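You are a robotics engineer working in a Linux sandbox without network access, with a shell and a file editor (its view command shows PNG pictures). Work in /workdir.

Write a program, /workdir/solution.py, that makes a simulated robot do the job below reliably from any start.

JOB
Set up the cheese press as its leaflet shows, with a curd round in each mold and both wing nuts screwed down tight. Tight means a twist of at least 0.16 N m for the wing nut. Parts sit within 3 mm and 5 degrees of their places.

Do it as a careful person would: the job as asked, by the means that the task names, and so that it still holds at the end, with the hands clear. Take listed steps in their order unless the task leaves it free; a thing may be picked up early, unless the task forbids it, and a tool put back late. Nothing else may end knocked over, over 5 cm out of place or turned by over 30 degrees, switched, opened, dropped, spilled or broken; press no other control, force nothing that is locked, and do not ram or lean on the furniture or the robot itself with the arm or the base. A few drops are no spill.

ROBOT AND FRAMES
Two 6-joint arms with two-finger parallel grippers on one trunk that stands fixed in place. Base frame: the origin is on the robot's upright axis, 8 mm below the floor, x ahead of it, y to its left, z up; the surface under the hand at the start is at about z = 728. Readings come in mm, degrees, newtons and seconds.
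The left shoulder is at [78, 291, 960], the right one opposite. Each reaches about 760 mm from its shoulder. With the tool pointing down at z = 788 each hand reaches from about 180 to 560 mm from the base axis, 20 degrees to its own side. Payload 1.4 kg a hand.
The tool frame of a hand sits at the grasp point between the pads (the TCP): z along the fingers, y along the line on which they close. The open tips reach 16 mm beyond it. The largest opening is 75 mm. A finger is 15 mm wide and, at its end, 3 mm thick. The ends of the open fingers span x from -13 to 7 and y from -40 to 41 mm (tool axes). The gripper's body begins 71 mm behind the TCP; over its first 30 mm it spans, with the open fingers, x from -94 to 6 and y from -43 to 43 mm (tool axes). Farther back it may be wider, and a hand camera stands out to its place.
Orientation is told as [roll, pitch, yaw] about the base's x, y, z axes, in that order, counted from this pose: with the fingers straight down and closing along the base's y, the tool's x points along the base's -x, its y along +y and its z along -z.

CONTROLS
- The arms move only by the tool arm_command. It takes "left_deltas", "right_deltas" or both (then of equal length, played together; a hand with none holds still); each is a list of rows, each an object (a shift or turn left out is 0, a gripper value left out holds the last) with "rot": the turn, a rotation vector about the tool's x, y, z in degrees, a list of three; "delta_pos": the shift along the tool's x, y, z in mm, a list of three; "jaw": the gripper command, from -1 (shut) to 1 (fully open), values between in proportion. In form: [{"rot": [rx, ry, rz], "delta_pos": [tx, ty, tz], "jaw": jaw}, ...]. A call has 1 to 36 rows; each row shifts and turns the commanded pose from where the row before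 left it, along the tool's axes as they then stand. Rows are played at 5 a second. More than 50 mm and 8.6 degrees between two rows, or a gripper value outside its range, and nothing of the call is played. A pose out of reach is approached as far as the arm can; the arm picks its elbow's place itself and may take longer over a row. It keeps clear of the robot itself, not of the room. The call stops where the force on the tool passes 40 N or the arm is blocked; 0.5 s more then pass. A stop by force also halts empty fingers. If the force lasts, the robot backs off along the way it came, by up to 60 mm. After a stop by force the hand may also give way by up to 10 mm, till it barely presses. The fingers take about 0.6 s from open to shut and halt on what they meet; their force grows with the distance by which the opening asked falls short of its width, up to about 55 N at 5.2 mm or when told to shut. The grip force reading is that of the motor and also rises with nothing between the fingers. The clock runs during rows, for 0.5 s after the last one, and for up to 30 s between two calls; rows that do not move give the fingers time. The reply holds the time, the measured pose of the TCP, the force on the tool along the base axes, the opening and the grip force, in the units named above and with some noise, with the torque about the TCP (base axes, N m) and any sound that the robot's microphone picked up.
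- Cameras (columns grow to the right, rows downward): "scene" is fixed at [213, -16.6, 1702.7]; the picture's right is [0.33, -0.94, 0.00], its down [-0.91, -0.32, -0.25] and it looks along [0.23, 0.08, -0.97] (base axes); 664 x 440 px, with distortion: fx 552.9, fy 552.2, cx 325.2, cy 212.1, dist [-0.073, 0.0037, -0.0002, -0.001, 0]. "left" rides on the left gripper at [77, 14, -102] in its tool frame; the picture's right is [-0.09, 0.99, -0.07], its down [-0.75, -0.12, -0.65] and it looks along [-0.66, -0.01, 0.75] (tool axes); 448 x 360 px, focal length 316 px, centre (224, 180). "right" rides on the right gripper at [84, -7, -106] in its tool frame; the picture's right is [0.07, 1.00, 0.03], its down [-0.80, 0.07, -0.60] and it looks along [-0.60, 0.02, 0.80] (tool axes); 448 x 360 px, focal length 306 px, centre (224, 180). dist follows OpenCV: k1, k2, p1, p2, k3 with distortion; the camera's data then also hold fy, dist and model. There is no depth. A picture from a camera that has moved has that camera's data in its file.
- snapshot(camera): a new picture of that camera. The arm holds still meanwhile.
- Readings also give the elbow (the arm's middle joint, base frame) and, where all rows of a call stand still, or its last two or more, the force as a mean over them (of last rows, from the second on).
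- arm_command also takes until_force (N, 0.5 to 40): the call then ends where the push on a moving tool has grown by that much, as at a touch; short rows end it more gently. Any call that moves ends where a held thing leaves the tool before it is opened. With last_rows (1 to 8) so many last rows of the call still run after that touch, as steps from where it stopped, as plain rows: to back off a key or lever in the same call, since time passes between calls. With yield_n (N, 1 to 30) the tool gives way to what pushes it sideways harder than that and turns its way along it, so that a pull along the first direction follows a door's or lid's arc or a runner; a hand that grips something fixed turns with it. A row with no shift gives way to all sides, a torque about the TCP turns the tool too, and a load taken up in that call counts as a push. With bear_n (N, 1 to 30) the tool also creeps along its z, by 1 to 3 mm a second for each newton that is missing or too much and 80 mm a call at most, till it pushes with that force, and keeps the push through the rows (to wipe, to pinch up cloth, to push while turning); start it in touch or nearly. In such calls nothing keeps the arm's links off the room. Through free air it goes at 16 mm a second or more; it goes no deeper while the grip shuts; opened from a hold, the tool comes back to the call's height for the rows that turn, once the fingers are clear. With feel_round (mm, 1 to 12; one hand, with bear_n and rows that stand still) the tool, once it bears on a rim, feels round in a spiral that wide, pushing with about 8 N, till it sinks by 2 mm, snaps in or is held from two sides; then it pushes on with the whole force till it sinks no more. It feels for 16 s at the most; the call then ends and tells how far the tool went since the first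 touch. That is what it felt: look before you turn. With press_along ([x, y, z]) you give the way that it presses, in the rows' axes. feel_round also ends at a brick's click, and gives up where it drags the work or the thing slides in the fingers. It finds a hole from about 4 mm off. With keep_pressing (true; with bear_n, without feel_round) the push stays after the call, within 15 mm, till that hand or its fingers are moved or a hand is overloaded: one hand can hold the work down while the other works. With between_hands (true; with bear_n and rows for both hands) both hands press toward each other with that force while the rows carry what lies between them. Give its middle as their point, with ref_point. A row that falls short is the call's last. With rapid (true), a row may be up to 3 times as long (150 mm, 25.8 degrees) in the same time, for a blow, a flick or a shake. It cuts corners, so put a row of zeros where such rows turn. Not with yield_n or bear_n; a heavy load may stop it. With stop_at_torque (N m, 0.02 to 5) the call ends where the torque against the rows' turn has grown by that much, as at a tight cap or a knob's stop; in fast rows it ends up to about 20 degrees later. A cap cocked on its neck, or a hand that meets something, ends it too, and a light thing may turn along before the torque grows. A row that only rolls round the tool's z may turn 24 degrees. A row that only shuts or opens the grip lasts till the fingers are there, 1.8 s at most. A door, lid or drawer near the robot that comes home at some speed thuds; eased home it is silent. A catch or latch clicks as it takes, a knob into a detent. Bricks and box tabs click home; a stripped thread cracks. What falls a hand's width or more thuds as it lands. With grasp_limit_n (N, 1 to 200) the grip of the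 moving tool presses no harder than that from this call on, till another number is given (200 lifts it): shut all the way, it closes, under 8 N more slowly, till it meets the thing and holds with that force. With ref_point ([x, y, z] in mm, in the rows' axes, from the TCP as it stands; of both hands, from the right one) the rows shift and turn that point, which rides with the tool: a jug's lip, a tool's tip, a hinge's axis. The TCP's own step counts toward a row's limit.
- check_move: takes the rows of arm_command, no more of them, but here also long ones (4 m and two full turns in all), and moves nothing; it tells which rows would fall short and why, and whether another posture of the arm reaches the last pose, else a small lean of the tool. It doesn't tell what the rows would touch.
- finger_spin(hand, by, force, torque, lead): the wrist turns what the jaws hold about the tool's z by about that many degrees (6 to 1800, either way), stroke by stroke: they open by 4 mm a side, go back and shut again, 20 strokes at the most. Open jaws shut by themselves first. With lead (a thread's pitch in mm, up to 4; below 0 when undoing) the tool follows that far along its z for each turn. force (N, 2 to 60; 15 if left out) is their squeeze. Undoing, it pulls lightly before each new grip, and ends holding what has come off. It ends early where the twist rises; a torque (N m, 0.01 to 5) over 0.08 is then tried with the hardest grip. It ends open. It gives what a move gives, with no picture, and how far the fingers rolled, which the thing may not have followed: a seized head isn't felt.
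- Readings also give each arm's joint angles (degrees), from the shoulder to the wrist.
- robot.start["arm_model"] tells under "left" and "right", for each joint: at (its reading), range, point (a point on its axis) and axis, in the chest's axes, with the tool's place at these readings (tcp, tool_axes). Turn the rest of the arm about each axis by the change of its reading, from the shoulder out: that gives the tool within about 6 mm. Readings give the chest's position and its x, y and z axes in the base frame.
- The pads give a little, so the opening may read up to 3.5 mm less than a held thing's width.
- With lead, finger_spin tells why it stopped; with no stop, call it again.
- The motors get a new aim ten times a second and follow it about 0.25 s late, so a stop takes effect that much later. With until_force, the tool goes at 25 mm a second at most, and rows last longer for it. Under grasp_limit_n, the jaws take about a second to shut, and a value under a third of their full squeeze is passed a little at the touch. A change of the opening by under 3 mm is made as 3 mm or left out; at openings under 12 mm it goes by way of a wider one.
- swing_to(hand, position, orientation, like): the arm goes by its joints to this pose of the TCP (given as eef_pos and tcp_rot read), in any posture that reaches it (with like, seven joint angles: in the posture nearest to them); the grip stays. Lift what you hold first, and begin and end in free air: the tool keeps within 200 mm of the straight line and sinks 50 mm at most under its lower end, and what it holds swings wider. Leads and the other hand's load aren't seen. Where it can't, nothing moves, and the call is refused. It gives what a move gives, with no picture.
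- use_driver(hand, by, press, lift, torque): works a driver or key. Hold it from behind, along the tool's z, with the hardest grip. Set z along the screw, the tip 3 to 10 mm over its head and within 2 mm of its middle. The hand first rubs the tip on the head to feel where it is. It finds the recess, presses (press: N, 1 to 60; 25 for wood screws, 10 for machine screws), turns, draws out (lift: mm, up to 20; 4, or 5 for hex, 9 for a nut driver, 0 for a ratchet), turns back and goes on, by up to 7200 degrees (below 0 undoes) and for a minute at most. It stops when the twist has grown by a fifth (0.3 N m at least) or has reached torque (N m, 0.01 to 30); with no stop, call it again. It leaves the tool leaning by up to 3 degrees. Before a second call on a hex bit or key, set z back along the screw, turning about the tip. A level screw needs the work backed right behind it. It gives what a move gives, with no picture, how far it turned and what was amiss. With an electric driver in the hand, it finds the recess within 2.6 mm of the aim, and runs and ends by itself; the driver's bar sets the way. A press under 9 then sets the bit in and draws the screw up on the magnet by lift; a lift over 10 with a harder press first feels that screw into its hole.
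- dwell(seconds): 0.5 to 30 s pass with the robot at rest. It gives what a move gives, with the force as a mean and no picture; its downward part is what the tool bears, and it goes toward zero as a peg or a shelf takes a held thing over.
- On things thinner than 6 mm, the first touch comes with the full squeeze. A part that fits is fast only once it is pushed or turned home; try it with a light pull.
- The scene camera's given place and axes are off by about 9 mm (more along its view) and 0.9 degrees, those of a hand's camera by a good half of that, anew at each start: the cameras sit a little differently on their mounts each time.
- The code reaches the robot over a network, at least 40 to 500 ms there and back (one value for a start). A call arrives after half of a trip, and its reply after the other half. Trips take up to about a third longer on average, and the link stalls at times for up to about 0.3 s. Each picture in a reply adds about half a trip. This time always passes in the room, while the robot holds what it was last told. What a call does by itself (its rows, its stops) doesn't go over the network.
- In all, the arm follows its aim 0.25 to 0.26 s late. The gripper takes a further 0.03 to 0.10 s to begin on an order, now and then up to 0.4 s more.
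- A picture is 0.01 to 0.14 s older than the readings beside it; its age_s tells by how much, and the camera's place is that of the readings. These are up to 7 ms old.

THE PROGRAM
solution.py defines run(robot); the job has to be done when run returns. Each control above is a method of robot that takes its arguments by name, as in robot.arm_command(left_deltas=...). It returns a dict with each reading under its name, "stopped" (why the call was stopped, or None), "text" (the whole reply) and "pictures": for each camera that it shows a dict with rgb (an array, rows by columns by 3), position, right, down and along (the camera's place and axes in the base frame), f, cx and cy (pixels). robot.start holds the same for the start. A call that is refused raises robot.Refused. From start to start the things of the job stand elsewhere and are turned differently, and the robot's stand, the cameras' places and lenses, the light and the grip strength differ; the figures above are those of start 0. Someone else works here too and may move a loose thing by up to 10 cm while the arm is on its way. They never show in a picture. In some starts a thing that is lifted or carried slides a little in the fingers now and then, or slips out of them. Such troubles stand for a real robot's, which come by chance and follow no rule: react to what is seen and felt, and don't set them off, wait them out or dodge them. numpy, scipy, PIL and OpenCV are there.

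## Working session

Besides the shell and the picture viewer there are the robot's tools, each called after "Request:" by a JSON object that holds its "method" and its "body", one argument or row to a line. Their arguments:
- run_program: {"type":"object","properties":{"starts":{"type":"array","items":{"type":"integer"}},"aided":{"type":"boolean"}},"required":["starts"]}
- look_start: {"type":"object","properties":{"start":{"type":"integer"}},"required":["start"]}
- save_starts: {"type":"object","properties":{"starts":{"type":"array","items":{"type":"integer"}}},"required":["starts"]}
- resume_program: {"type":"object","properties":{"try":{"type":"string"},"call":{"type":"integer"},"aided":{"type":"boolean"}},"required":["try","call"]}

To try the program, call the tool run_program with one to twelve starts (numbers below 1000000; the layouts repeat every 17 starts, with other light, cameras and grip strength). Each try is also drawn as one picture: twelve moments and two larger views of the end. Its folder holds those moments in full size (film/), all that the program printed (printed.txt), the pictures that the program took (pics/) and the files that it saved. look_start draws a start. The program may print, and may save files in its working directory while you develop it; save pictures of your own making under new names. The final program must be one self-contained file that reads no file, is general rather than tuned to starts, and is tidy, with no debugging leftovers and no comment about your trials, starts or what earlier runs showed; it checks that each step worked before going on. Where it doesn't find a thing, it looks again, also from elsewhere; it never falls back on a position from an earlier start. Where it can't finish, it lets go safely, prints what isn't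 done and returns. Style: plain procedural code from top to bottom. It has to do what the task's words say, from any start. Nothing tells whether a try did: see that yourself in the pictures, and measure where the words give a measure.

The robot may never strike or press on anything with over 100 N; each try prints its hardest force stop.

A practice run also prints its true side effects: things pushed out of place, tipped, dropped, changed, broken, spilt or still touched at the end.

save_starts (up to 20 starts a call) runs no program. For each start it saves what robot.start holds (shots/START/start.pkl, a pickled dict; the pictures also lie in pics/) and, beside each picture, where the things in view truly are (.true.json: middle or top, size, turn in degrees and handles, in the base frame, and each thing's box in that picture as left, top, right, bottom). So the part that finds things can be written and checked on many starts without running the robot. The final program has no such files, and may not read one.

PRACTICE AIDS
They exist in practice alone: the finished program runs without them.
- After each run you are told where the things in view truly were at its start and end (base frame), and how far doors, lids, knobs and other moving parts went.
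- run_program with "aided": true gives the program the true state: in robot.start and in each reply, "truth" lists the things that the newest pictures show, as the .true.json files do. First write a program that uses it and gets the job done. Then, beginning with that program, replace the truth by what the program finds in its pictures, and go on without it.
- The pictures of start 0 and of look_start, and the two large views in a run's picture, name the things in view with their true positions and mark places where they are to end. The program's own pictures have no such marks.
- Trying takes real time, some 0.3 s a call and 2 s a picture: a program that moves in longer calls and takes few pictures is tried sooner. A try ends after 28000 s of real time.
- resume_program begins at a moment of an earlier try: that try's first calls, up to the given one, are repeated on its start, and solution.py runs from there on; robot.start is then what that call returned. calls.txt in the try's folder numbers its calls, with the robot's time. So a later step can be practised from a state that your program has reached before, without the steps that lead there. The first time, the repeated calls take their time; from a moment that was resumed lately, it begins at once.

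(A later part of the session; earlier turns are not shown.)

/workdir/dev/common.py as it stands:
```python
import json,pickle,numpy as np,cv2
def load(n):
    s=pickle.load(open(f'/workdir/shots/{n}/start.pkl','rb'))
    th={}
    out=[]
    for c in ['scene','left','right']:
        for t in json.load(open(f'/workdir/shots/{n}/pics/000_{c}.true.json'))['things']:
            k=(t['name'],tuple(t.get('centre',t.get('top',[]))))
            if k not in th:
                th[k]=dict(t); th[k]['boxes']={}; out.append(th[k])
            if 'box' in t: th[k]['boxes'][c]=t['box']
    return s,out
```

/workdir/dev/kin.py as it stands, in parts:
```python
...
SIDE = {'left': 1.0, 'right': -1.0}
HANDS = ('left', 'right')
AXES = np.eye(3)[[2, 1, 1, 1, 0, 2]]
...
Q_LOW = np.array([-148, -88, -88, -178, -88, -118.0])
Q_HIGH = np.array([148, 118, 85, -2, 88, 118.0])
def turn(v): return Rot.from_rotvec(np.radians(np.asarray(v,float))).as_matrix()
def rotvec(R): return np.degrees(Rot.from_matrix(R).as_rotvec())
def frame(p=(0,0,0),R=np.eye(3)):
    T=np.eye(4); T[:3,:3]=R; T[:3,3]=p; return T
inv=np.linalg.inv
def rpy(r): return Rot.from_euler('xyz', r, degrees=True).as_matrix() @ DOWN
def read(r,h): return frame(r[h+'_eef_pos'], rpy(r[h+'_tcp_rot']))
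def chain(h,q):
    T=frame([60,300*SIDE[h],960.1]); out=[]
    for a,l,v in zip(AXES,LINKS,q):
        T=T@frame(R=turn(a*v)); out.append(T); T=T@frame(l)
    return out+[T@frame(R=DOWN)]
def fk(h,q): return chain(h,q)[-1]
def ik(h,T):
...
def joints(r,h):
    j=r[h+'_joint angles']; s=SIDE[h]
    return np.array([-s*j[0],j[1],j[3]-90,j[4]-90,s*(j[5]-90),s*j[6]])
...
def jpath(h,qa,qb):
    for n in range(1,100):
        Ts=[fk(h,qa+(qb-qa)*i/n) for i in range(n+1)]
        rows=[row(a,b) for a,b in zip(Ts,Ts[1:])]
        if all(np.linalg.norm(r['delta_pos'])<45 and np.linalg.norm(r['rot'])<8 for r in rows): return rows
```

View /workdir/dev/v.png

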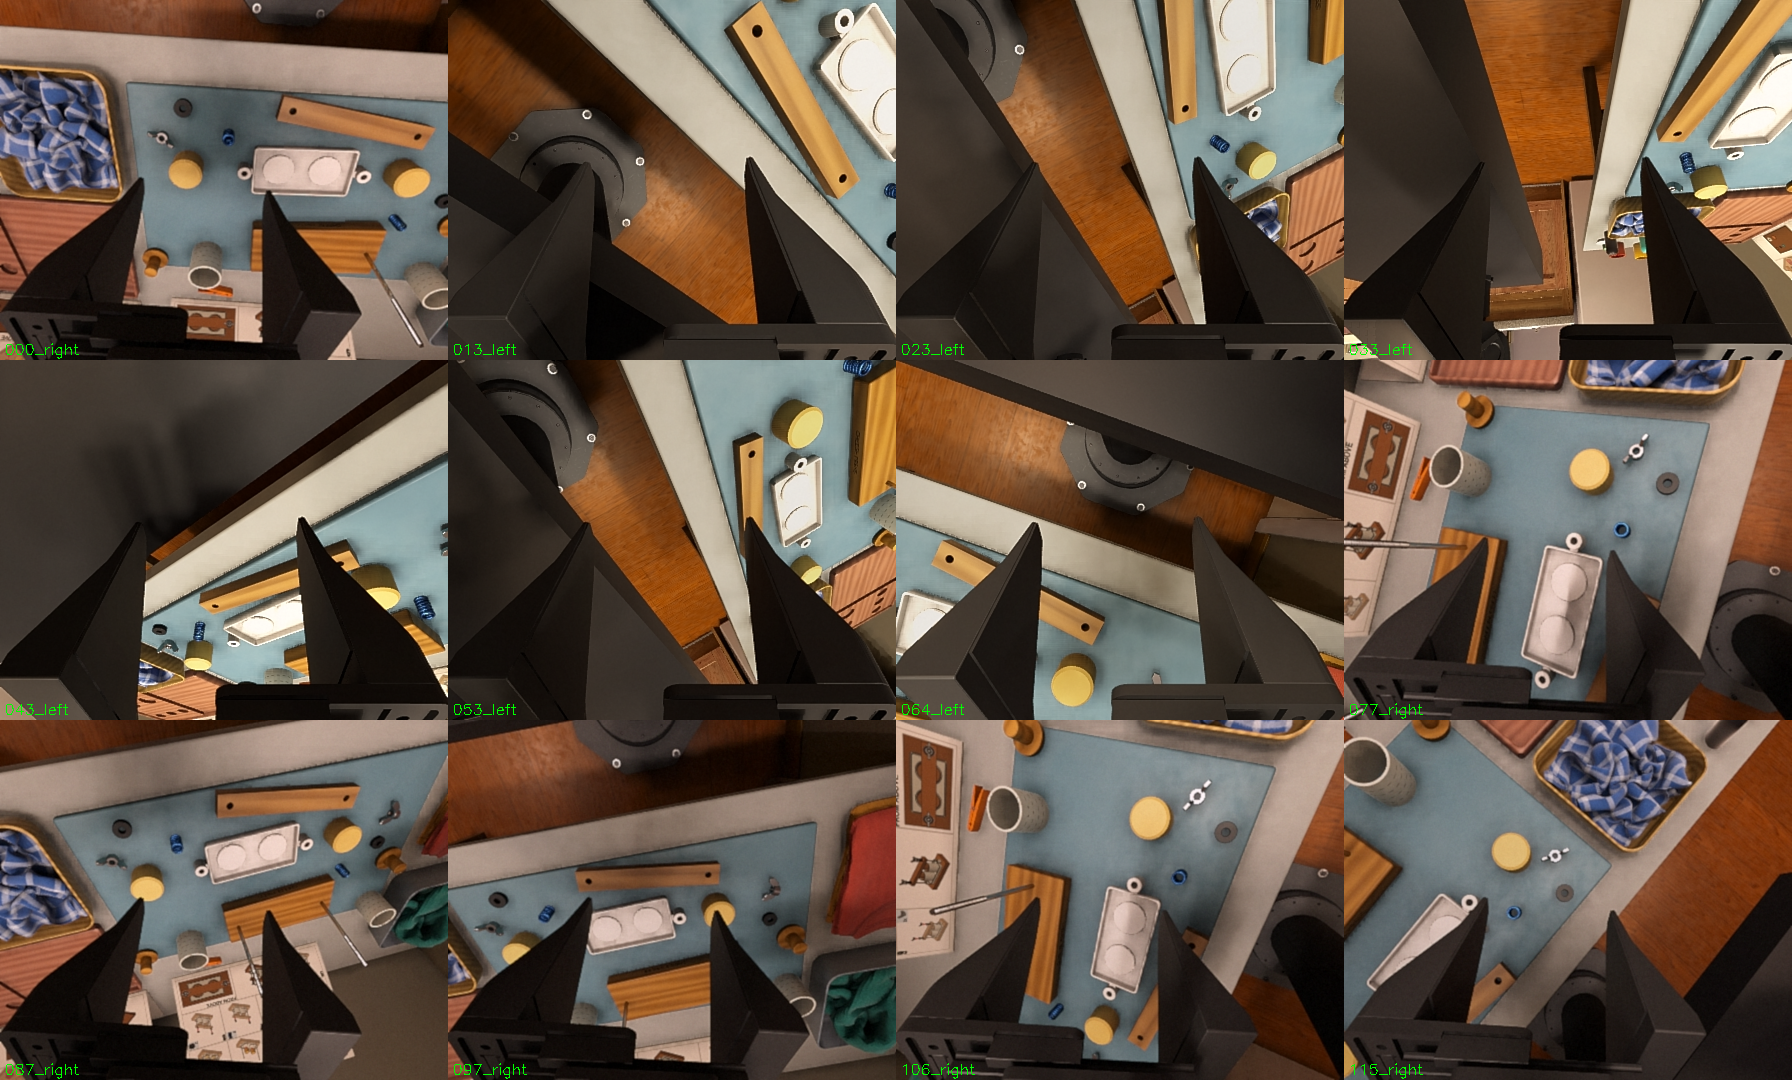

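```bash
cd /workdir/dev; python3 -c "
from kin import *
np.set_printoptions(precision=1,suppress=True,linewidth=200)
import re
for n in (1,7,12,15):
    L=pickle.load(open(f'../runs/007_start{n}/log.pkl','rb'))
    k=0
    for i,e in enumerate(L):
        if e['h']=='scene': continue
        ex=[l for l in e['r']['text'].split('\n') if not re.match('(left_|right_|chest|clock|left joints|right joints)',l)]
        d=joints(e['r'],e['h'])-e['q']
        if (ex or abs(d).max()>3) and k<4: k+=1; print(n,i,e['h'],e['q'],fk(e['h'],e['q'])[:3,3],d,ex)
print([t for t in L[5]['truth']][:3])
"; ls ../runs/007_start1/pics | head -8
```

```text
7 1 left [-16.   13.9  11.1 -20.3  -6.   15.7] [310.9 197.6 933.6] [-0.2 -0.7  0.8  0.5  0.5 -0.3] ['the left forearm leant on something, up to 16 N']
7 25 right [ 45.   31.6   5.7 -20.3 -26.4  16.6] [ 322.1 -158.3  888.6] [-0.9 -1.4  2.3 -0.4  1.2  0.9] ['stops so far: 1']
7 26 right [ 28.7  -7.   27.6 -47.4  -5.7  18.7] [ 345.2 -178.6  960.9] [-1.1  0.8 -0.8  1.3  0.3  0.3] ['stops so far: 1']
7 27 right [ 45.2  31.2 -20.3 -25.2   8.7   5.3] [344.4  16.4 956.1] [-1.  -0.3  0.1  0.5 -0.   0.9] ['stops so far: 1']
12 1 left [-40.4  20.1   4.3 -23.   -3.2  46.2] [278.7  59.6 924.1] [-19.2  -7.7   9.6  -1.   -0.3  -1.5] ['stops so far: 1']
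12 2 left [-39.    7.6  18.1 -23.5   5.5  22.5] [255.2 140.9 930.2] [-18.4  -5.9   6.6  -0.1  -1.2  -1.2] ['stops so far: 1']
12 3 left [-44.1  14.4   1.2 -26.8  13.7  -3.1] [333.5  93.4 969. ] [-18.9  -8.3   9.6  -0.4  -1.5  -0.1] ['stops so far: 1']
12 4 left [-58.4  17.9  32.3 -51.6  36.3 -58.4] [319.  124.3 875.2] [-19.7  -7.7   6.    1.6  -3.5   5.6] ["left hand out of reach, approached as far as the arm can: row 10 (row 10: the arm would meet the robot's body; short by 5.0 mm and 5.0 degrees)", 'stops so far: 1']
15 25 right [ 31.9  25.3 -12.5 -22.3  25.4  -5.5] [341.8 -36.1 976.9] [-0.5  0.7 -1.6  1.6 -0.   0.8] ['hardest press of base, trunk or arm so far: 35 N', 'stops so far: 1, the hardest at 40 N']
15 26 right [ -1.  -18.9  27.9 -20.2  31.6  49.8] [ 264.5 -245.   996.5] [-0.1  2.5 -2.2  0.5 -0.4 -0.5] ['hardest press of base, trunk or arm so far: 35 N', 'stops so far: 1, the hardest at 40 N']
15 27 right [  3.   21.8  -8.6  -8.3   8.5 108.8] [ 424.1 -297.4  962.9] [-0.7  1.2 -0.6  0.3  1.1 -0.4] ['hardest press of base, trunk or arm so far: 35 N', 'stops so far: 1, the hardest at 40 N']
15 28 right [ 26.7 -12.2  53.6 -68.3  10.5  98.6] [ 337.6 -174.3  885.2] [-1.   2.3 -1.6  1.1  0.3  0.6] ['hardest press of base, trunk or arm so far: 35 N', 'stops so far: 1, the hardest at 40 N']
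[{'name': 'press base', 'centre': [519.0, -16.0, 821.0], 'size': [206.0, 97.0, 168.0], 'yaw': -104.0, 'tilt': 0, 'foot_top_z': [737.0, 905.0]}, {'name': 'drip pan', 'centre': [402.0, 10.0, 748.0], 'size': [183.0, 73.0, 21.0], 'yaw': 71.0, 'tilt': 0, 'foot_top_z': [737.0, 758.0]}, {'name': 'pressure bar', 'centre': [323.0, 16.0, 746.0], 'size': [197.0, 30.0, 17.0], 'yaw': 84.0, 'tilt': 0, 'foot_top_z': [737.0, 754.0]}]
000_left.json
000_left.png
000_right.json
000_right.png
000_scene.json
000_scene.png
003_scene.json
003_scene.png
```

```bash
cd /workdir/dev; cat > ba.py <<'E'
from kin import *
import cv2,sys
from scipy.sparse import coo_matrix, csgraph
np.set_printoptions(precision=2,suppress=True,linewidth=200)
def camT(p):
    R=np.array([p['right'],p['down'],p['along']]).T; u,_,v=np.linalg.svd(R)
    return frame(p['position'],u@v)
def skew(v):
    S=np.zeros(v.shape[:-1]+(3,3)); S[...,0,1]=-v[...,2];S[...,0,2]=v[...,1];S[...,1,0]=v[...,2];S[...,1,2]=-v[...,0];S[...,2,0]=-v[...,1];S[...,2,1]=v[...,0]; return S
def main(n,run='007'):
    L=[e for e in pickle.load(open(f'../runs/{run}_start{n}/log.pkl','rb')) if e['h']!='scene']
    mask={}
    for h in HANDS:
        mx=np.percentile([e['pic']['rgb'].max(2) for e in L if e['h']==h],70,axis=0)
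        sd=np.std([e['pic']['rgb'][...,0].astype(float)-e['pic']['rgb'][...,2] for e in L if e['h']==h],axis=0)
        mask[h]=cv2.erode((sd>10).astype(np.uint8),np.ones((9,9)))
    sift=cv2.SIFT_create(1500,3,0.012)
    F=[]
    for e in L:
        p=e['pic']; g=cv2.cvtColor(p['rgb'],cv2.COLOR_RGB2GRAY)
        k,d=sift.detectAndCompute(g,mask[e['h']]); d=np.sqrt(d/d.sum(1,keepdims=True))
        uv=np.array([x.pt for x in k])-0.25+0.5
        F.append(((uv-[p['cx'],p['cy']])/p['f'],d))
    T=np.array([camT(e['pic']) for e in L]); off=np.cumsum([0]+[len(f[0]) for f in F]); E=[]
    for i in range(len(L)):
        for j in range(i):
            s=F[i][1]@F[j][1].T; b=s.argmax(1); a=np.arange(len(b)); top=s[a,b].copy(); mut=s.argmax(0)[b]==a; s[a,b]=0
            ok=mut&(1-top<.64*(1-s.max(1))); a,b=a[ok],b[ok]
            ra=np.c_[F[i][0][a],np.ones(len(a))]@T[i,:3,:3].T; rb=np.c_[F[j][0][b],np.ones(len(a))]@T[j,:3,:3].T
            nn=np.cross(ra,rb); nn/=np.linalg.norm(nn,axis=1,keepdims=True)
            ok=abs(nn@(T[i,:3,3]-T[j,:3,3]))<50; a,b=a[ok],b[ok]
            if len(a)<15: continue
            Em,m=cv2.findEssentialMat(F[i][0][a],F[j][0][b],np.eye(3),cv2.RANSAC,.999,1/300)
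            if m is None or m.sum()<15: continue
            m=m.ravel()>0; E.append(np.c_[a[m]+off[i],b[m]+off[j]])
    E=np.vstack(E); N=off[-1]
    _,lab=csgraph.connected_components(coo_matrix((np.ones(len(E)),E.T),(N,N)),directed=False)
    cam=np.repeat(np.arange(len(L)),np.diff(off)); uv=np.vstack([f[0] for f in F])
    keep=np.bincount(lab)[lab]>=3; cam,uv=cam[keep],uv[keep]; _,pt=np.unique(lab[keep],return_inverse=True); M=pt.max()+1
    r=np.einsum('nij,nj->ni',T[cam,:3,:3],np.c_[uv,np.ones(len(uv))]); d=np.clip((740-T[cam,2,3])/np.minimum(r[:,2],-.05),100,600)
    X=np.zeros((M,3)); np.add.at(X,pt,T[cam,:3,3]+r*d[:,None]); X/=np.bincount(pt)[:,None]
    T0=T.copy(); C=len(L)
    for it,sg in enumerate([30,20,15,10,8,6,5,4,3,2,2,1.5,1,1,1,.7,.7,.7,.7,.5,.5,.5,.5,.5]):
        Y=np.einsum('nji,nj->ni',T[cam,:3,:3],X[pt]-T[cam,:3,3]); z=np.maximum(Y[:,2],20)
        e=(Y[:,:2]/z[:,None]-uv)*300; w=1/(1+(e**2).sum(1)/sg**2)**2/sg**2*4
        P=np.zeros((len(z),2,3)); P[:,0,0]=P[:,1,1]=300/z; P[:,:,2]=-300*Y[:,:2]/z[:,None]**2
        Jc=np.concatenate([-P,P@skew(Y)],2); Jx=P@T[cam,:3,:3].transpose(0,2,1)
        V=np.tile(np.eye(3)*1e-4,(M,1,1)); np.add.at(V,pt,w[:,None,None]*Jx.transpose(0,2,1)@Jx)
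        W=np.zeros((M,C,6,3)); np.add.at(W,(pt,cam),w[:,None,None]*Jc.transpose(0,2,1)@Jx); W=W.reshape(M,C*6,3)
        U=np.zeros((C,6,6)); np.add.at(U,cam,w[:,None,None]*Jc.transpose(0,2,1)@Jc)
        gx=np.zeros((M,3)); np.add.at(gx,pt,np.einsum('n,nij,ni->nj',w,Jx,e)); gc=np.zeros((C,6)); np.add.at(gc,cam,np.einsum('n,nij,ni->nj',w,Jc,e))
        H=np.zeros((C*6,C*6)); pw=np.r_[[1/10**2]*3,[1/.07**2]*3]
        for c in range(C):
            D=inv(T0[c])@T[c]; gc[c]+=pw*np.r_[D[:3,:3].T@D[:3,3],np.radians(rotvec(D[:3,:3]))]; H[c*6:c*6+6,c*6:c*6+6]=U[c]+np.diag(pw)
        Vi=inv(V); WV=W@Vi
        H-=WV.transpose(1,0,2).reshape(C*6,-1)@W.transpose(1,0,2).reshape(C*6,-1).T
        dc=-np.linalg.solve(H,gc.ravel()-np.einsum('mij,mj->i',WV,gx)); X-=np.einsum('mij,mj->mi',Vi,gx+np.einsum('mij,i->mj',W,dc))
        for c,dd in enumerate(dc.reshape(C,6)): T[c]=T[c]@frame(dd[:3],turn(np.degrees(dd[3:])))
    good=np.hypot(*e.T)<1; sd=np.sqrt(np.diag(inv(H))).reshape(C,6)
    print(n,'pts',M,'obs',len(e),'good',good.mean(),'rms',e[good].std(),np.bincount(cam[good],minlength=C))
    pickle.dump(dict(T=T,T0=T0,X=X,cnt=np.bincount(cam[good],minlength=C),cam=cam[good],pt=pt[good],uv=uv[good],mask=mask),open(f'ba{n}.pkl','wb'))
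    return L,T,T0,np.bincount(cam[good],minlength=C)
if __name__=='__main__':
  for n in (1,7,12,15):
    L,T,T0,cnt=main(n)
    if n==1:
      for e,a,b,c in zip(L,T,T0,cnt):
        if c<40: continue
        tool=read(e['r'],e['h']); tt=a@inv(b)@tool
        print(e['h'][0],c,joints(e['r'],e['h']).round().astype(int),'dp',(tt-tool)[:3,3].round(1),'rw',rotvec(tt[:3,:3]@tool[:3,:3].T).round(1),'rt',rotvec(tool[:3,:3].T@tt[:3,:3]).round(1))
E
time python3 ba.py
```

```text
1 pts 1136 obs 6281 good 0.6274478586212386 rms 0.23636252067703406 [126  56  66  66 123 124  81 181  22  11  48  46  50 171  23   0  23   0  13  99  82 179  67  79  68  42 154  95 150  67  74  93 102  96  73  29 121  59 111 123 159  71 166  96  45  14 146  51]
l 126 [  4  23 -10 -19  -8 -38] dp [4.6 2.3 2.2] rw [-0.5 -0.9  2.9] rt [-0.6 -1.2 -2.8]
l 56 [  1  19  22 -40  -8 -15] dp [3.2 8.9 0.4] rw [-0.5 -0.7  3. ] rt [ 0.2 -1.2 -2.8]
l 66 [-16  15  12 -21  -7  15] dp [ 0.1  7.3 -3.5] rw [-0.3 -0.5  3.1] rt [ 0.7 -0.8 -2.9]
l 66 [-40  19   6 -23  -4  46] dp [-1.9 10.4 -5.2] rw [-0.1  0.6  2.9] rt [ 0.3  0.5 -2.9]
l 123 [-38 -22  52 -57  22  57] dp [-2.3  9.7  0.9] rw [-1.2  0.4  1.5] rt [-0.1  0.5 -1.9]
l 124 [-41  28 -15 -12  12  -5] dp [ 8.   4.4 -4.2] rw [-0.3 -0.1  3.4] rt [ 0.3  0.5 -3.4]
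l 81 [-39   9  17 -23   6  22] dp [ 2.2  6.8 -3.2] rw [-0.1  0.1  3. ] rt [ 0.1  0.4 -3. ]
l 181 [-44  13   2 -26  13  -2] dp [ 7.8  2.3 -2. ] rw [-0.4  0.5  2.9] rt [ 0.1  0.8 -2.9]
l 48 [-56  10  25 -10  37 -24] dp [ 5.1 -0.3 -3. ] rw [-0.3 -0.8  3.7] rt [ 1.7  1.  -3.3]
l 46 [-29  14  40 -76  33 -80] dp [ 7.  -2.2  2.4] rw [-1.7 -1.   2. ] rt [-0.1 -0.2 -2.8]
l 50 [-31  24  20 -45  30 -28] dp [7.4 7.2 3.4] rw [-0.6 -0.7  3. ] rt [ 0.4  0.6 -3.1]
l 171 [ -4 -14  39 -46 -11  19] dp [0.8 7.2 2.1] rw [-0.9 -0.4  1.9] rt [ 0.4 -0.7 -2. ]
l 99 [-59  24  -2 -32  27 -32] dp [ 9.4 -3.6 -5.6] rw [-0.3  0.6  2.6] rt [ 0.9  0.9 -2.4]
l 82 [ -1   3  22 -29   0 -42] dp [6.1 1.  2.2] rw [-0.5 -1.1  2.9] rt [-0.6 -1.  -2.9]
l 179 [-37   2  37 -62  20   0] dp [7.5 6.1 4.9] rw [-0.9  0.3  2. ] rt [ 0.   0.5 -2.1]
l 67 [-43   2  37 -63  -1 -26] dp [ 9.3 -2.   1.6] rw [-0.2  0.7  2.4] rt [-0.2  0.5 -2.5]
l 79 [-18   6   5  -9   4 -22] dp [ 6.  -0.3 -1.6] rw [-0.5 -0.7  2.9] rt [ 0.2 -0.7 -2.9]
r 68 [ 40   3  37 -64   0  61] dp [-4.2  2.5  3.2] rw [ 2.   0.2 -0.3] rt [ 0.3 -1.8  1. ]
r 42 [ 23  27 -16 -13  -2  71] dp [-1.3  4.5  0.8] rw [ 2.5 -0.2 -1. ] rt [ 0.4 -2.4  1.1]
r 154 [ 33 -26  37 -38  -8  13] dp [0.7 0.4 1.7] rw [ 1.8 -0.2 -0.3] rt [-0.9 -1.2  1.1]
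r 95 [ 45  19  -2 -18 -24  17] dp [-0.2  0.9  1. ] rw [ 1.7 -0.6 -0.7] rt [-0.4 -1.4  1.3]
r 150 [ 21  19   4 -31  28 -29] dp [ 0.1 -3.   3.6] rw [ 0.8  0.6 -0.5] rt [-0.8  0.4  0.7]
r 67 [ 38  27   0 -46   7  57] dp [-3.3  0.7  4.6] rw [ 1.8  0.4 -0.7] rt [ 0.1 -1.6  1.1]
r 74 [ 20  16  -1 -30  21  75] dp [-2.8  3.1  4.4] rw [ 2.1  0.5 -0.7] rt [ 0.2 -2.   1. ]
r 93 [ 10  33  -1 -27  36 -32] dp [ 1.  -1.3  4.5] rw [ 0.9  0.4 -0.5] rt [-0.9  0.5  0.5]
r 102 [ 42   3  29 -41  -3  10] dp [0.2 0.2 3.1] rw [ 1.2 -0.2 -1. ] rt [-0.4 -1.   1.1]
r 96 [ -1   2  14 -27  24  54] dp [1.6 2.4 2.5] rw [ 2.4 -0.2 -1. ] rt [-0.7 -2.1  1.3]
r 73 [ 30 -21  62 -73   4  15] dp [0.2 1.2 3.2] rw [ 1.6 -0.2 -0.4] rt [-0.6 -1.2  1. ]
r 121 [ 17  25 -19 -14   8 -17] dp [ 0.4 -0.5  2.2] rw [ 1.2  0.2 -0.8] rt [-1.1  0.   0.9]
r 59 [ 50  15  13 -25  -8 -10] dp [ 0.1 -0.2  2.2] rw [ 0.8 -0.5 -0.8] rt [-0.3 -0.7  0.9]
r 111 [ 27   7  30 -60   6 -76] dp [-3.  -3.8  3.6] rw [ 0.9  0.9 -0.3] rt [0.1 1.  0.8]
r 123 [ 48 -13  28 -26  -9  31] dp [-0.5  0.5  1.2] rw [ 1.6 -0.1 -0.7] rt [-0.1 -1.4  1.1]
r 159 [  4  14  14 -29  27  -3] dp [2.  0.1 3. ] rw [ 1.3  0.1 -0.8] rt [-1.3 -0.3  0.7]
r 71 [ 50  23  13 -54 -14  -1] dp [-1.3 -0.3  4. ] rw [ 1.2 -0.2 -0.5] rt [-0.4 -0.8  0.9]
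r 166 [ 28  14  16 -45  13 -19] dp [-0.2 -1.1  4.3] rw [ 0.8  0.2 -0.6] rt [-0.7 -0.1  0.7]
r 96 [ 17  24  -6 -42  23  87] dp [-5.5  4.5  4.5] rw [ 2.5  0.5 -0.3] rt [ 0.6 -2.2  1.1]
r 45 [ 25  14  19 -44  34  38] dp [1.1 0.5 5.7] rw [ 1.1  0.4 -0.9] rt [-0.3 -1.2  0.8]
r 146 [ 48  22 -11 -22 -10 -68] dp [-2.9 -4.2  2.9] rw [ 0.4  0.5 -0.8] rt [-0.   0.5  0.9]
r 51 [ 35  17   9 -27   4 -75] dp [-1.6 -4.   3.7] rw [ 0.2  0.5 -0.7] rt [0.1 0.5 0.7]
7 pts 1072 obs 5109 good 0.7048346055979644 rms 0.24204429903702399 [ 71  46 143  91 185  61  91  18  28  55  21 153 136  91 154 138  96 125  82 159 102  11  35 157  43 102  53 104  36  72  20  30  15  96   0  22  33  37  82  47  80  68  98  48 114  50  67  35]
12 pts 1073 obs 5024 good 0.7107882165605095 rms 0.23247055728251348 [ 21  57 116  63  14  39  38 100  56  38 114  99  65  32  19  58  57 112  25  66 108  70  18  69 126 119 117  89 149 152  48 171  36  69 145  62 136  51  16 127  78   0 122  40  84  81  60  39]
15 pts 1154 obs 6063 good 0.6739238000989609 rms 0.24968932933983493 [ 26  75  35  90  41  27  72  71 140  41  54   4 139  58 106  62  43  96  31  91 108 115  63 119  72 174  36  55  64  86  27  97  59  70 137 146 125  93 172 184  85 174  58  44 117  74 118 112]
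real	0m40.899s
user	1m18.240s
sys	0m0.267s
```

```bash
cd /workdir/dev; cat > ba2.py <<'E'
from ba import *
MASS=[(1,[0,0,132],1.47),(2,[120,0,54],0.98),(3,[0,0,-55],0.47),(4,[0,0,-5],0.4),(5,[0,0,-70],0.7)]
def grav(h,q):
    C=chain(h,q); tau=np.zeros(6)
    for k,c,m in MASS:
        p=C[k][:3,:3]@c+C[k][:3,3]
        for j in range(k+1): tau[j]+=np.cross(p-C[j][:3,3],[0,0,-9.81e-3*m])@(C[j][:3,:3]@AXES[j])
    return tau
def fit(n,use):
    L=[e for e in pickle.load(open(f'../runs/007_start{n}/log.pkl','rb')) if e['h']!='scene']
    B=pickle.load(open(f'ba{n}.pkl','rb')); cam,pt,uv,X,T0=B['cam'],B['pt'],B['uv'],B['X'].copy(),B['T0']; M=len(X); C=len(L)
    # per hand: 6 offs, 6 cam, 6 flex, 6 lash(grav sign), 6 lash (cmd dir), 6 base, f, k1
    pri=np.r_[[3]*6,[5]*3,[.6]*3,[1]*6,[1]*6,[1]*6,[5]*3,[1]*3,.05,.1]*np.r_[[1]*12,np.repeat([1 if u in use else 1e-6 for u in 'fgdb'],6),[1 if u in use else 1e-6 for u in 'FK']]; K=len(pri); pri=np.tile(pri,2)
    th=np.zeros(2*K); D=[]
    for e,t0 in zip(L,T0):
        h=e['h']; tool=read(e['r'],h); q=ik(h,tool)
        if q is None or abs(q-joints(e['r'],h)).max()>1: q=joints(e['r'],h)
        D.append((h,q,inv(fk(h,q))@t0,grav(h,q),np.tanh((e['q']-q)/.2)))
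    def camera(c,t):
        h,q,mount,tau,sg=D[c]
        o=frame([60,300*SIDE[h],920])
        return o@frame(t[30:33],turn(t[33:36]))@inv(o)@fk(h,q+t[:6]+t[12:18]*tau+t[18:24]*np.tanh(tau/.05)+t[24:30]*sg)@mount@frame(t[6:9],turn(t[9:12]))
    hs=np.array([HANDS.index(d[0]) for d in D])
    Dc=np.zeros((C,6,2*K))
    for c in range(C):
        for k in range(K-2):
            if pri[k]<1e-4: continue
            d=inv(T0[c])@camera(c,np.eye(K)[k]*1e-3); Dc[c,:,hs[c]*K+k]=np.r_[d[:3,3],np.radians(rotvec(d[:3,:3]))]*1e3
    for sg in [30,20,10,5,3,2,2,1.5,1.5,1.5]:
        T=np.array([camera(c,th[hs[c]*K:][:K]) for c in range(C)])
        Y=np.einsum('nji,nj->ni',T[cam,:3,:3],X[pt]-T[cam,:3,3]); z=np.maximum(Y[:,2],20)
        r2=(uv**2).sum(1,keepdims=True)
        e=(Y[:,:2]/z[:,None]-uv*(1+th[hs[cam]*K+K-2,None]+r2*th[hs[cam]*K+K-1,None]))*300; w=1/(1+(e**2).sum(1)/sg**2)**2/sg**2*16
        P=np.zeros((len(z),2,3)); P[:,0,0]=P[:,1,1]=300/z; P[:,:,2]=-300*Y[:,:2]/z[:,None]**2
        J=np.concatenate([-P,P@skew(Y)],2)@Dc[cam]; Jx=P@T[cam,:3,:3].transpose(0,2,1)
        J[np.arange(len(z)),:,hs[cam]*K+K-2]=-300*uv; J[np.arange(len(z)),:,hs[cam]*K+K-1]=-300*uv*r2
        V=np.tile(np.eye(3)*1e-4,(M,1,1)); np.add.at(V,pt,w[:,None,None]*Jx.transpose(0,2,1)@Jx)
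        W=np.zeros((M,2*K,3)); np.add.at(W,pt,w[:,None,None]*J.transpose(0,2,1)@Jx)
        gx=np.zeros((M,3)); np.add.at(gx,pt,np.einsum('n,nij,ni->nj',w,Jx,e))
        Jw=(J*w[:,None,None]).reshape(-1,2*K); H=Jw.T@J.reshape(-1,2*K)+np.diag(pri**-2.); g=Jw.T@e.ravel()+th/pri**2
        Vi=inv(V); WV=W@Vi
        H-=WV.transpose(1,0,2).reshape(2*K,-1)@W.transpose(1,0,2).reshape(2*K,-1).T
        dc=-np.linalg.solve(H,g-np.einsum('mij,mj->i',WV,gx)); X-=np.einsum('mij,mj->mi',Vi,gx+np.einsum('mij,i->mj',W,dc)); th+=dc
    er=np.hypot(*e.T); print(n,use.ljust(6),'rms %.3f'%e[er<2].std(),'in %.3f'%(er<1).mean())
    return th.reshape(2,K),np.sqrt(np.diag(inv(H))).reshape(2,K)
if __name__=='__main__':
  for n in (1,7,12,15):
    for use in ('','f','fg','fd','fb','fFK','fgdbFK'):
        th,sd=fit(n,use)
        if use in('f',):
            for t in th: print('    ',t[:6],t[6:12],t[12:18])
    for t in list(th)+([sd[0]] if n==1 else []): print('    ',t[:6],t[6:12],t[12:18],'\n         g',t[18:24],'d',t[24:30],'b',t[30:36],t[36:]*100)
E
time python3 ba2.py
```

```text
1        rms 0.535 in 0.771
1 f      rms 0.500 in 0.824
     [ 0.44  0.07  0.48 -1.44 -2.11  0.79] [10.14 -2.69 11.69  0.52  0.82 -0.64] [-0.    0.1   0.1   0.57  2.81 -0.  ]
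     [-0.59  0.68 -0.75 -0.14  1.26 -0.4 ] [ 0.9   1.35  2.18 -0.18 -1.18  0.28] [0.   0.06 0.25 0.33 1.56 0.  ]
1 fg     rms 0.475 in 0.849
1 fd     rms 0.382 in 0.925
1 fb     rms 0.554 in 0.768
1 fFK    rms 0.493 in 0.826
1 fgdbFK rms 0.418 in 0.897
     [ 1.06  0.24  0.8  -1.29 -2.21  1.67] [12.73 -2.28 11.55  0.39  0.34 -0.1 ] [-0.    0.06 -0.05  0.09  0.22 -0.  ] 
         g [-0.    0.03  0.09  0.16  0.12 -0.  ] d [-0.07 -0.    0.03 -0.03 -0.09 -0.2 ] b [ -2.37   0.27 -30.53  -6.1   -0.13   0.12] [ 0.06 -0.08]
     [ 0.43  0.52  0.61 -0.64  1.24 -0.88] [ 0.12  1.87  1.55 -0.32 -0.88 -0.07] [-0.    0.04  0.04  0.2   0.45 -0.  ] 
         g [-0.    0.06  0.07  0.08  0.04 -0.  ] d [-0.05 -0.06 -0.04 -0.03 -0.01 -0.1 ] b [ 9.57 -2.4  37.33 -6.54 -0.14  0.05] [0.55 0.02]
     [0.98 0.95 0.95 0.06 0.01 0.57] [1.28 0.18 0.3  0.02 0.38 0.42] [1.   0.   0.02 0.04 0.11 1.  ] 
         g [1.   0.95 0.95 0.01 0.01 1.  ] d [0.   0.   0.   0.   0.   0.01] b [2.38 2.53 2.55 0.24 0.23 0.95] [0.07 0.09]
7        rms 0.567 in 0.706
7 f      rms 0.568 in 0.740
     [ 1.38 -0.66  1.52 -1.58 -2.4  -2.  ] [-1.29  0.22 -1.12 -0.27  0.51  0.25] [ 0.    0.09 -0.04  0.13  1.57  0.  ]
     [ 0.63 -0.89  0.66 -2.34  1.43  0.21] [ 0.67  2.92  2.95  0.28  0.3  -0.26] [0.   0.09 0.02 0.64 1.41 0.  ]
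7 fg     rms 0.521 in 0.794
7 fd     rms 0.444 in 0.870
7 fb     rms 0.596 in 0.696
7 fFK    rms 0.544 in 0.756
7 fgdbFK rms 0.414 in 0.900
     [ 2.86 -0.05  0.84 -1.85 -2.15 -1.65] [-0.44 -0.04  1.76 -0.04  0.18  0.38] [ 0.    0.05 -0.05  0.45  0.4   0.  ] 
         g [0.   0.27 0.09 0.07 0.11 0.  ] d [-0.19 -0.05 -0.03 -0.03 -0.08 -0.08] b [-21.12 -36.25   7.18  -0.21   1.44   0.32] [-0.11 -0.04]
     [ 2.95  0.08  0.51 -2.49  1.4   0.05] [ 1.14  1.75  1.88  0.31  0.27 -0.28] [ 0.    0.06 -0.07  0.51  0.31  0.  ] 
         g [0.   0.01 0.06 0.15 0.21 0.  ] d [-0.95 -0.05  0.01 -0.01 -0.03 -0.2 ] b [  0.43 -41.08  12.74  -0.19   1.67   0.33] [-0.22 -0.51]
12        rms 0.538 in 0.719
12 f      rms 0.526 in 0.765
     [ 0.08 -0.94  0.36 -1.85 -5.87  0.78] [  9.43  -1.12 -10.11  -0.49  -2.06   2.96] [-0.    0.09  0.34 -0.41  1.56 -0.  ]
     [-1.4  -0.88  1.75  2.51 -1.59 -2.7 ] [ 6.58  1.69 -8.03  0.42 -0.67  1.37] [-0.    0.06 -0.04  0.97  2.34 -0.  ]
12 fg     rms 0.488 in 0.813
12 fd     rms 0.479 in 0.834
12 fb     rms 0.746 in 0.489
12 fFK    rms 0.520 in 0.769
12 fgdbFK rms 0.583 in 0.714
     [ 4.48 -0.05 -0.54 -0.35 -5.82 -2.48] [ 0.72 -3.07 -6.22 -0.39  0.16  0.33] [-0.    0.03  0.07 -0.02  1.66 -0.  ] 
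         g [-0.    0.28 -0.06  0.15  0.16 -0.  ] d [ 0.44 -0.1  -0.11 -0.02  0.03 -0.1 ] b [-42.46  30.92 -13.74  -5.15  -1.06   0.5 ] [0.07 0.26]
     [ 3.34 -0.46  1.41  2.71 -1.62 -3.21] [  3.84   3.26 -13.54   0.19  -0.2    0.89] [-0.    0.01 -0.03 -0.23  1.01 -0.  ] 
         g [-0.   -0.05  0.16  0.26  0.04 -0.  ] d [-0.14 -0.01 -0.07 -0.14  0.02 -0.07] b [15.91 33.97 42.9  -5.27 -0.3   0.37] [-0.08  0.17]
15        rms 0.520 in 0.748
15 f      rms 0.501 in 0.797
     [ 1.98 -0.65  0.74  3.87 -0.87 -1.32] [ 0.38 -0.96 11.45  0.07  0.22  0.2 ] [0.   0.11 0.27 0.32 2.44 0.  ]
     [ 1.9   0.33  0.04  1.5  -0.26 -3.01] [ 0.76 -1.29 11.33 -0.18  0.82 -0.16] [0.   0.07 0.02 0.79 1.39 0.  ]
15 fg     rms 0.444 in 0.865
15 fd     rms 0.436 in 0.879
15 fb     rms 0.520 in 0.774
15 fFK    rms 0.501 in 0.802
15 fgdbFK rms 0.428 in 0.877
     [ 2.49  0.35 -0.18  5.27 -0.9  -0.83] [ 0.36 -3.35 10.55  0.12  0.22  0.38] [-0.    0.02 -0.02  0.45  1.57 -0.  ] 
         g [-0.    0.22 -0.02  0.18  0.16 -0.  ] d [-0.21 -0.08 -0.03 -0.05  0.02 -0.02] b [12.26  3.72 16.25 -2.25 -4.55  0.28] [-0.4  -0.05]
     [ 3.05  0.77  0.36  1.63 -0.13 -2.24] [ 1.92 -1.83 11.3  -0.2   0.42  0.3 ] [ 0.    0.08 -0.07  0.61  1.14  0.  ] 
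         g [ 0.   -0.05  0.04  0.19  0.13  0.  ] d [-0.11  0.45 -0.02 -0.04 -0.03 -0.08] b [30.15 -4.31 38.12 -1.51 -5.06  0.34] [-0.18 -0.16]
real	0m9.800s
user	0m17.105s
sys	0m0.328s
```

```bash
cd /workdir/dev; cat > ba3.py <<'E'
from ba import *
from ba2 import grav
def fit(n,noise,pri,mean):
    L=[e for e in pickle.load(open(f'../runs/007_start{n}/log.pkl','rb')) if e['h']!='scene']
    B=pickle.load(open(f'ba{n}.pkl','rb')); cam,pt,uv,X,T0=B['cam'],B['pt'],B['uv'],B['X'].copy(),B['T0']; M=len(X); C=len(L)
    K=len(pri); pri=np.r_[pri,pri,np.tile(noise,C)]; mean=np.r_[mean,mean,np.zeros(6*C)]; N=len(pri)
    th=mean.copy(); D=[]
    for e,t0 in zip(L,T0):
        h=e['h']; tool=read(e['r'],h); q=ik(h,tool)
        if q is None or abs(q-joints(e['r'],h)).max()>1: q=joints(e['r'],h)
        q=(q+joints(e['r'],h))/2
        D.append([h,q,inv(tool)@t0,grav(h,q),np.tanh((e['q']-q)/.2)])
    for h in HANDS:
        ms=np.array([d[2] for d in D if d[0]==h]); m=frame(np.median(ms[:,:3,3],0),Rot.from_matrix(ms[:,:3,:3]).mean().as_matrix())
        for d,t0 in zip(D,T0):
            if d[0]==h:
                d[2]=m; q=ik(h,t0@inv(m))
                if q is not None and abs(q-d[1]).max()<2: d[1]=q
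    hs=np.array([HANDS.index(d[0]) for d in D])
    for sg in [30,20,10,5,3,2,2,1.5,1,1,1,1]:
        T=[];Dc=np.zeros((C,6,N))
        for c,(h,q,mount,tau,s) in enumerate(D):
            t=th[hs[c]*K:][:K]; G=np.hstack([np.eye(6),np.zeros((6,6)),np.diag(tau),np.diag(np.tanh(tau/.05)),np.diag(s)])
            ch=chain(h,q+G@t+th[2*K+6*c:][:6]); Tc=ch[-1]@mount@frame(t[6:9],turn(t[9:12])); T.append(Tc)
            J=np.zeros((6,6))
            for j in range(6):
                a=np.radians(ch[j][:3,:3]@AXES[j]); J[:3,j]=Tc[:3,:3].T@np.cross(a,Tc[:3,3]-ch[j][:3,3]); J[3:,j]=Tc[:3,:3].T@a
            A=J@G; A[:,6:12]=np.diag([1,1,1]+[np.pi/180]*3); Dc[c,:,hs[c]*K:hs[c]*K+K]=A; Dc[c,:,2*K+6*c:2*K+6*c+6]=J
        T=np.array(T)
        Y=np.einsum('nji,nj->ni',T[cam,:3,:3],X[pt]-T[cam,:3,3]); z=np.maximum(Y[:,2],20)
        e=(Y[:,:2]/z[:,None]-uv)*300; w=1/(1+(e**2).sum(1)/sg**2)**2/sg**2*9
        P=np.zeros((len(z),2,3)); P[:,0,0]=P[:,1,1]=300/z; P[:,:,2]=-300*Y[:,:2]/z[:,None]**2
        Jc=np.concatenate([-P,P@skew(Y)],2); Jx=P@T[cam,:3,:3].transpose(0,2,1)
        V=np.tile(np.eye(3)*1e-6,(M,1,1)); np.add.at(V,pt,w[:,None,None]*Jx.transpose(0,2,1)@Jx)
        W=np.zeros((M,C,6,3)); np.add.at(W,(pt,cam),w[:,None,None]*Jc.transpose(0,2,1)@Jx); W=W.reshape(M,C*6,3)
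        U=np.zeros((C,6,6)); np.add.at(U,cam,w[:,None,None]*Jc.transpose(0,2,1)@Jc)
        gx=np.zeros((M,3)); np.add.at(gx,pt,np.einsum('n,nij,ni->nj',w,Jx,e)); gc=np.zeros((C,6)); np.add.at(gc,cam,np.einsum('n,nij,ni->nj',w,Jc,e))
        from scipy.linalg import block_diag
        Vi=inv(V); WV=W@Vi; H=block_diag(*U)-WV.transpose(1,0,2).reshape(C*6,-1)@W.transpose(1,0,2).reshape(C*6,-1).T
        Df=Dc.reshape(-1,N); H=Df.T@H@Df+np.diag(pri**-2.)
        d=-np.linalg.solve(H,Df.T@(gc.ravel()-np.einsum('mij,mj->i',WV,gx))+(th-mean)/pri**2); th+=d
        X-=np.einsum('mij,mj->mi',Vi,gx+np.einsum('mij,i->mj',W,Df@d))
    er=np.hypot(*e.T); nz=th[2*K:].reshape(C,6); print(n,'rms %.3f'%e[er<2].std(),'in %.3f'%(er<1).mean(),'noise',nz[B['cnt']>50].std(0).round(3))
    pickle.dump(dict(T=T,th=th[:2*K].reshape(2,K),D=D,X=X,nz=nz),open(f'cal{n}.pkl','wb'))
    return th[:2*K].reshape(2,K),np.sqrt(np.diag(inv(H)))[:K]
if __name__=='__main__':
  for n in (1,7,12,15):
    th,sd=fit(n,[.1,.05,.05,.05,.1,.15],np.r_[.7,.7,.7,3,3,3,3,3,7,[.4]*3,[.1]*3,[1]*3,[.2]*6,[.2]*6],np.zeros(30))
    for t in list(th)+([sd] if n==1 else []): print('    ',t[:6],t[6:12],'f',t[13:17],'g',t[19:23],'d',t[24:30])
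E
time python3 ba3.py
```

```text
1 rms 0.226 in 0.996 noise [0.09 0.03 0.04 0.03 0.05 0.06]
     [ 0.34  0.31  0.7  -1.4  -2.14  1.34] [11.73 -2.17 11.65  0.3   0.48 -0.2 ] f [0.05 0.03 0.09 0.8 ] g [0.03 0.06 0.17 0.11] d [-0.11 -0.04 -0.04 -0.07 -0.06 -0.09]
     [-0.82  0.34  0.6  -0.33  1.04 -1.02] [-1.22  1.99  0.82 -0.37 -0.58 -0.39] f [0.05 0.06 0.26 0.69] g [0.03 0.05 0.06 0.08] d [-0.07 -0.06 -0.04 -0.02 -0.05 -0.11]
     [0.06 0.24 0.31 0.09 0.06 0.38] [0.83 0.26 0.44 0.04 0.25 0.29] f [0.01 0.05 0.13 0.39] g [0.19 0.19 0.04 0.06] d [0.04 0.02 0.02 0.02 0.03 0.04]
7 rms 0.232 in 0.995 noise [0.07 0.02 0.03 0.03 0.05 0.07]
     [ 1.02 -0.09  0.72 -1.97 -2.02 -1.88] [-0.86  0.67  0.84 -0.12  0.23  0.24] f [0.06 0.04 0.36 0.37] g [0.3  0.06 0.02 0.07] d [-0.16 -0.08 -0.06 -0.05 -0.07 -0.07]
     [-0.02  0.17  0.65 -2.65  1.45  0.44] [ 1.91  2.87  1.18  0.22  0.08 -0.08] f [ 0.05 -0.02  0.28  0.6 ] g [0.01 0.05 0.1  0.1 ] d [-0.   -0.09 -0.05 -0.08 -0.12 -0.15]
12 rms 0.221 in 0.997 noise [0.11 0.03 0.03 0.03 0.05 0.08]
     [-0.07 -0.18  0.62 -1.16 -5.42 -2.61] [-0.05 -2.73 -5.43 -0.32  0.2   0.24] f [ 0.05 -0.06  0.37  1.03] g [0.25 0.05 0.15 0.12] d [-0.01  0.02 -0.05  0.01 -0.04 -0.07]
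     [-1.73  0.26  0.95  2.69 -1.68 -4.08] [  1.63   2.13 -11.68   0.2    0.34   0.22] f [ 0.01 -0.01  0.19  0.81] g [0.02 0.08 0.21 0.19] d [-0.12 -0.   -0.02 -0.02 -0.02 -0.06]
15 rms 0.237 in 0.997 noise [0.07 0.03 0.02 0.02 0.07 0.1 ]
     [ 1.74 -0.16  0.26  4.93 -0.81 -1.2 ] [ 0.24 -1.01 10.75  0.15  0.28  0.26] f [0.05 0.05 0.27 1.27] g [0.06 0.02 0.17 0.05] d [-0.16 -0.1  -0.06 -0.09 -0.05 -0.05]
     [ 1.63  0.53  0.07  1.38  0.02 -2.17] [ 2.24  0.53  9.14 -0.13  0.36  0.21] f [ 0.02 -0.02  0.22  0.06] g [-0.01  0.01  0.1   0.07] d [-0.16 -0.06 -0.01 -0.06 -0.06 -0.08]
real	0m1.799s
user	0m3.309s
sys	0m0.171s
```

```bash
cd /workdir/dev; python3 -c "
from common import *
np.set_printoptions(precision=2,suppress=True,linewidth=200)
N=['press base','drip pan','pressure bar','curd round','cheese mold','wooden follower','blue spring','thick washer','wing nut']
A={k:[] for k in N}; S=[]
for n in range(17):
    s,th=load(n); b=[t for t in th if t['name']=='press base'][0]; sc=b['size'][0]/211; S.append(sc)
    for t in th:
        if t['name'] in N: A[t['name']].append(np.array(t['size'])/sc)
        if 'board' in t['name']: print(n,t['centre'],t['size'],t['yaw'],t['foot_top_z'])
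print(np.array(S))
for k in N: print(k,np.mean(A[k],0))
"
cd ..; cat dev/kin.py > solution.py; cat >> solution.py <<'E'
def run(robot):
    S={h:ik(h,read(robot.start,h)) for h in HANDS}
    log=[]; rng=np.random.default_rng(1)
    truth=robot.start['truth']
    def go(h,q,pad=3,**k):
        rows=jpath(h,S[h],q)+[k]*pad
        for i in range(0,len(rows),36):
            r=robot.arm_command(**{h+'_deltas':rows[i:i+36]})
            if r['stopped'] or 'reach' in r['text']: print(r['text'][-400:],r['stopped']); pickle.dump(log,open('log.pkl','wb')); raise SystemExit
        S[h]=q
        return r
    def snap(h,r,tag=''):
        s=robot.snapshot(camera=h); log.append(dict(h=h,r=r,q=S.get(h),Q=dict(S),pic=s['pictures'][h],truth=s['truth'],tag=tag))
    m={'left':np.ones(6),'right':np.array([-1,1,1,1,-1,-1])}
    home=np.array([0,-15,22,-12,0,0.])
    for h in HANDS: r=go(h,home*m[h])
    for h in HANDS:
        for p,o in [((290,280,985),(0,0,0)),((400,300,975),(0,0,-60)),((420,300,975),(25,0,-100)),((430,180,975),(15,-20,-110)),((400,100,975),(0,0,-10)),((330,40,975),(-25,5,-30)),((330,80,975),(0,0,45)),((380,120,985),(-20,-15,70)),((260,120,975),(0,10,-30)),((270,200,975),(25,-10,-30)),((300,240,975),(-25,-20,-10))]:
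            q=ik('left',frame(p,rpy(o)))
            if q is None or (q>Q_HIGH-2).any() or (q<Q_LOW+2).any(): print('skip',p,q); continue
            snap(h,go(h,q*m[h]),'cal')
        r=go(h,home*m[h])
        for j in (0,-1,1): snap(h,go(h,home*m[h],pad=6,jaw=j),'jaw')
    # the right camera looks at the left gripper
    go('right',ik('right',frame((330,-190,1040),turn([0,0,75])@rpy([0,-62,0]))))
    for yaw,j in ((-25,1),(-25,-1),(20,-1),(70,-1),(70,1),(-70,1),(-110,1),(-110,-1)):
        snap('right',go('left',ik('left',frame((340,100,975),rpy([0,0,yaw]))),pad=6,jaw=j),'grip')
    go('right',home*m['right'],jaw=1); go('left',home,jaw=1)
    for h,names in (('left',['wing nut','thick washer','curd round','blue spring','wooden follower','cheese mold']),('right',['wing nut','wooden follower'])):
        for nm in names:
            t=max([t for t in truth if t['name']==nm],key=lambda t:t['centre'][1]*SIDE[h]); c=np.array(t['centre'])
            for yaw in ((0,-50,60) if 'nut' in nm else (0,)):
                for pitch in (0,-15,-30,-45):
                    q=ik(h,frame([c[0]-5,c[1]+(40*SIDE[h] if 'spr' in nm else 0),max(t['foot_top_z'][1]+45,805)],rpy([0,pitch,yaw])))
                    if q is not None and q[2]>-45: break
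                snap(h,go(h,q),nm)
        go(h,home*m[h])
    pickle.dump(log,open('log.pkl','wb'))
E
```

```text
0 [376.0, 9.0, 735.0] [563.0, 339.0, 13.0] -90.0 [728.0, 741.0]
3 [367.0, 48.0, 728.0] [565.0, 330.0, 11.0] -88.0 [722.0, 734.0]
6 [404.0, -38.0, 727.0] [573.0, 335.0, 13.0] -93.0 [720.0, 733.0]
13 [392.0, -49.0, 730.0] [534.0, 345.0, 12.0] -92.0 [724.0, 736.0]
15 [448.0, 3.0, 731.0] [528.0, 340.0, 12.0] -96.0 [725.0, 737.0]
[1.02 1.02 0.99 0.99 0.97 0.99 1.03 1.02 1.02 1.03 1.01 1.04 1.01 1.03 1.02 0.98 0.99]
press base [211.    99.67 171.89]
drip pan [188.03  74.96  21.28]
pressure bar [201.5   30.6   17.43]
curd round [46.05 46.05 36.43]
cheese mold [55.66 55.66 57.59]
wooden follower [47.5  47.5  40.22]
blue spring [17.43 17.43 25.06]
thick washer [24.07 24.07  8.74]
wing nut [40.21 16.44 20.28]
```

Request:
{"method": "run_program", "body": {
  "starts": [15],
  "aided": true
}}

```text
start 15: the program ran to its end; ended at 151 s after 101 calls; force stops 0; side effects: none; picture: runs/008_start15/film.png
truly, at the start (base frame, mm): press base middle [519.0, -16.0, 821.0], turned -104.0 degrees; drip pan middle [402.0, 10.0, 748.0], turned 71.0 degrees; pressure bar middle [323.0, 16.0, 746.0], turned 84.0 degrees; curd round middle [445.0, 236.0, 755.0], turned -30.0 degrees; cheese mold middle [618.0, 205.0, 765.0], turned -120.0 degrees; wooden follower middle [533.0, 209.0, 757.0], turned -135.0 degrees; blue spring middle [408.0, 133.0, 749.0], turned -105.0 degrees; thick washer middle [268.0, 100.0, 729.0], turned -15.0 degrees; curd round middle [373.0, -133.0, 755.0], turned 37.0 degrees; cheese mold middle [638.0, -68.0, 759.0], turned 2.0 degrees; wooden follower middle [528.0, -247.0, 757.0], turned -29.0 degrees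; blue spring middle [306.0, -145.0, 749.0], turned -92.0 degrees; thick washer middle [332.0, -177.0, 742.0], turned 44.0 degrees; wing nut middle [318.0, 210.0, 745.0], turned -121.0 degrees; wing nut middle [295.0, -204.0, 745.0], turned 30.0 degrees; blue work board middle [448.0, 3.0, 731.0], turned -96.0 degrees
truly, at the end (base frame, mm): press base middle [519.0, -16.0, 821.0], turned -104.0 degrees; drip pan middle [402.0, 10.0, 748.0], turned 71.0 degrees; pressure bar middle [323.0, 16.0, 746.0], turned 84.0 degrees; cheese mold middle [618.0, 205.0, 765.0], turned -120.0 degrees; wooden follower middle [533.0, 209.0, 757.0], turned -135.0 degrees; blue spring middle [408.0, 133.0, 749.0], turned -105.0 degrees; thick washer middle [268.0, 100.0, 729.0], turned -15.0 degrees; curd round middle [373.0, -133.0, 755.0], turned 37.0 degrees; cheese mold middle [638.0, -68.0, 759.0], turned 2.0 degrees; wooden follower middle [528.0, -247.0, 757.0], turned -29.0 degrees; blue spring middle [306.0, -145.0, 749.0], turned -92.0 degrees; thick washer middle [332.0, -177.0, 742.0], turned 44.0 degrees; wing nut middle [295.0, -204.0, 745.0], turned 30.0 degrees; napkin middle [317.0, -369.0, 744.0], its own corners [[413.0, -298.0, 752.0], [242.0, -296.0, 729.0], [253.0, -420.0, 729.0], [401.0, -413.0, 743.0]], 25% lying open; bread basket middle [319.0, -369.0, 742.0], turned -96.0 degrees; folded red t-shirt middle [422.0, 410.0, 756.0], turned -95.0 degrees
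skip (400, 100, 975) [-28.44322928  39.87703502 -38.15268891  -1.72434611  -0.
  18.44322928]
skip (400, 100, 975) [-28.44322928  39.87703502 -38.15268891  -1.72434611  -0.
  18.44322928]
```

```bash
cd /workdir/dev; python3 -c "
import pickle,cv2,numpy as np
L=pickle.load(open('../runs/008_start15/log.pkl','rb'))
print([(i,e['tag']) for i,e in enumerate(L) if e['tag']!='cal'])
I=[e['pic']['rgb'][::-1,::-1,::-1] for e in L if e['tag']=='grip']+[e['pic']['rgb'][:,:,::-1] for e in L if e['tag']=='jaw'][:4]
cv2.imwrite('v.png',(255*(np.vstack([np.hstack(I[i:i+4]) for i in (0,4,8)])/255.)**.6).astype(np.uint8))
"
```

```text
[(10, 'jaw'), (11, 'jaw'), (12, 'jaw'), (23, 'jaw'), (24, 'jaw'), (25, 'jaw'), (26, 'grip'), (27, 'grip'), (28, 'grip'), (29, 'grip'), (30, 'grip'), (31, 'grip'), (32, 'grip'), (33, 'grip'), (34, 'wing nut'), (35, 'wing nut'), (36, 'wing nut'), (37, 'thick washer'), (38, 'curd round'), (39, 'blue spring'), (40, 'wooden follower'), (41, 'cheese mold'), (42, 'wing nut'), (43, 'wing nut'), (44, 'wing nut'), (45, 'wooden follower')]
```

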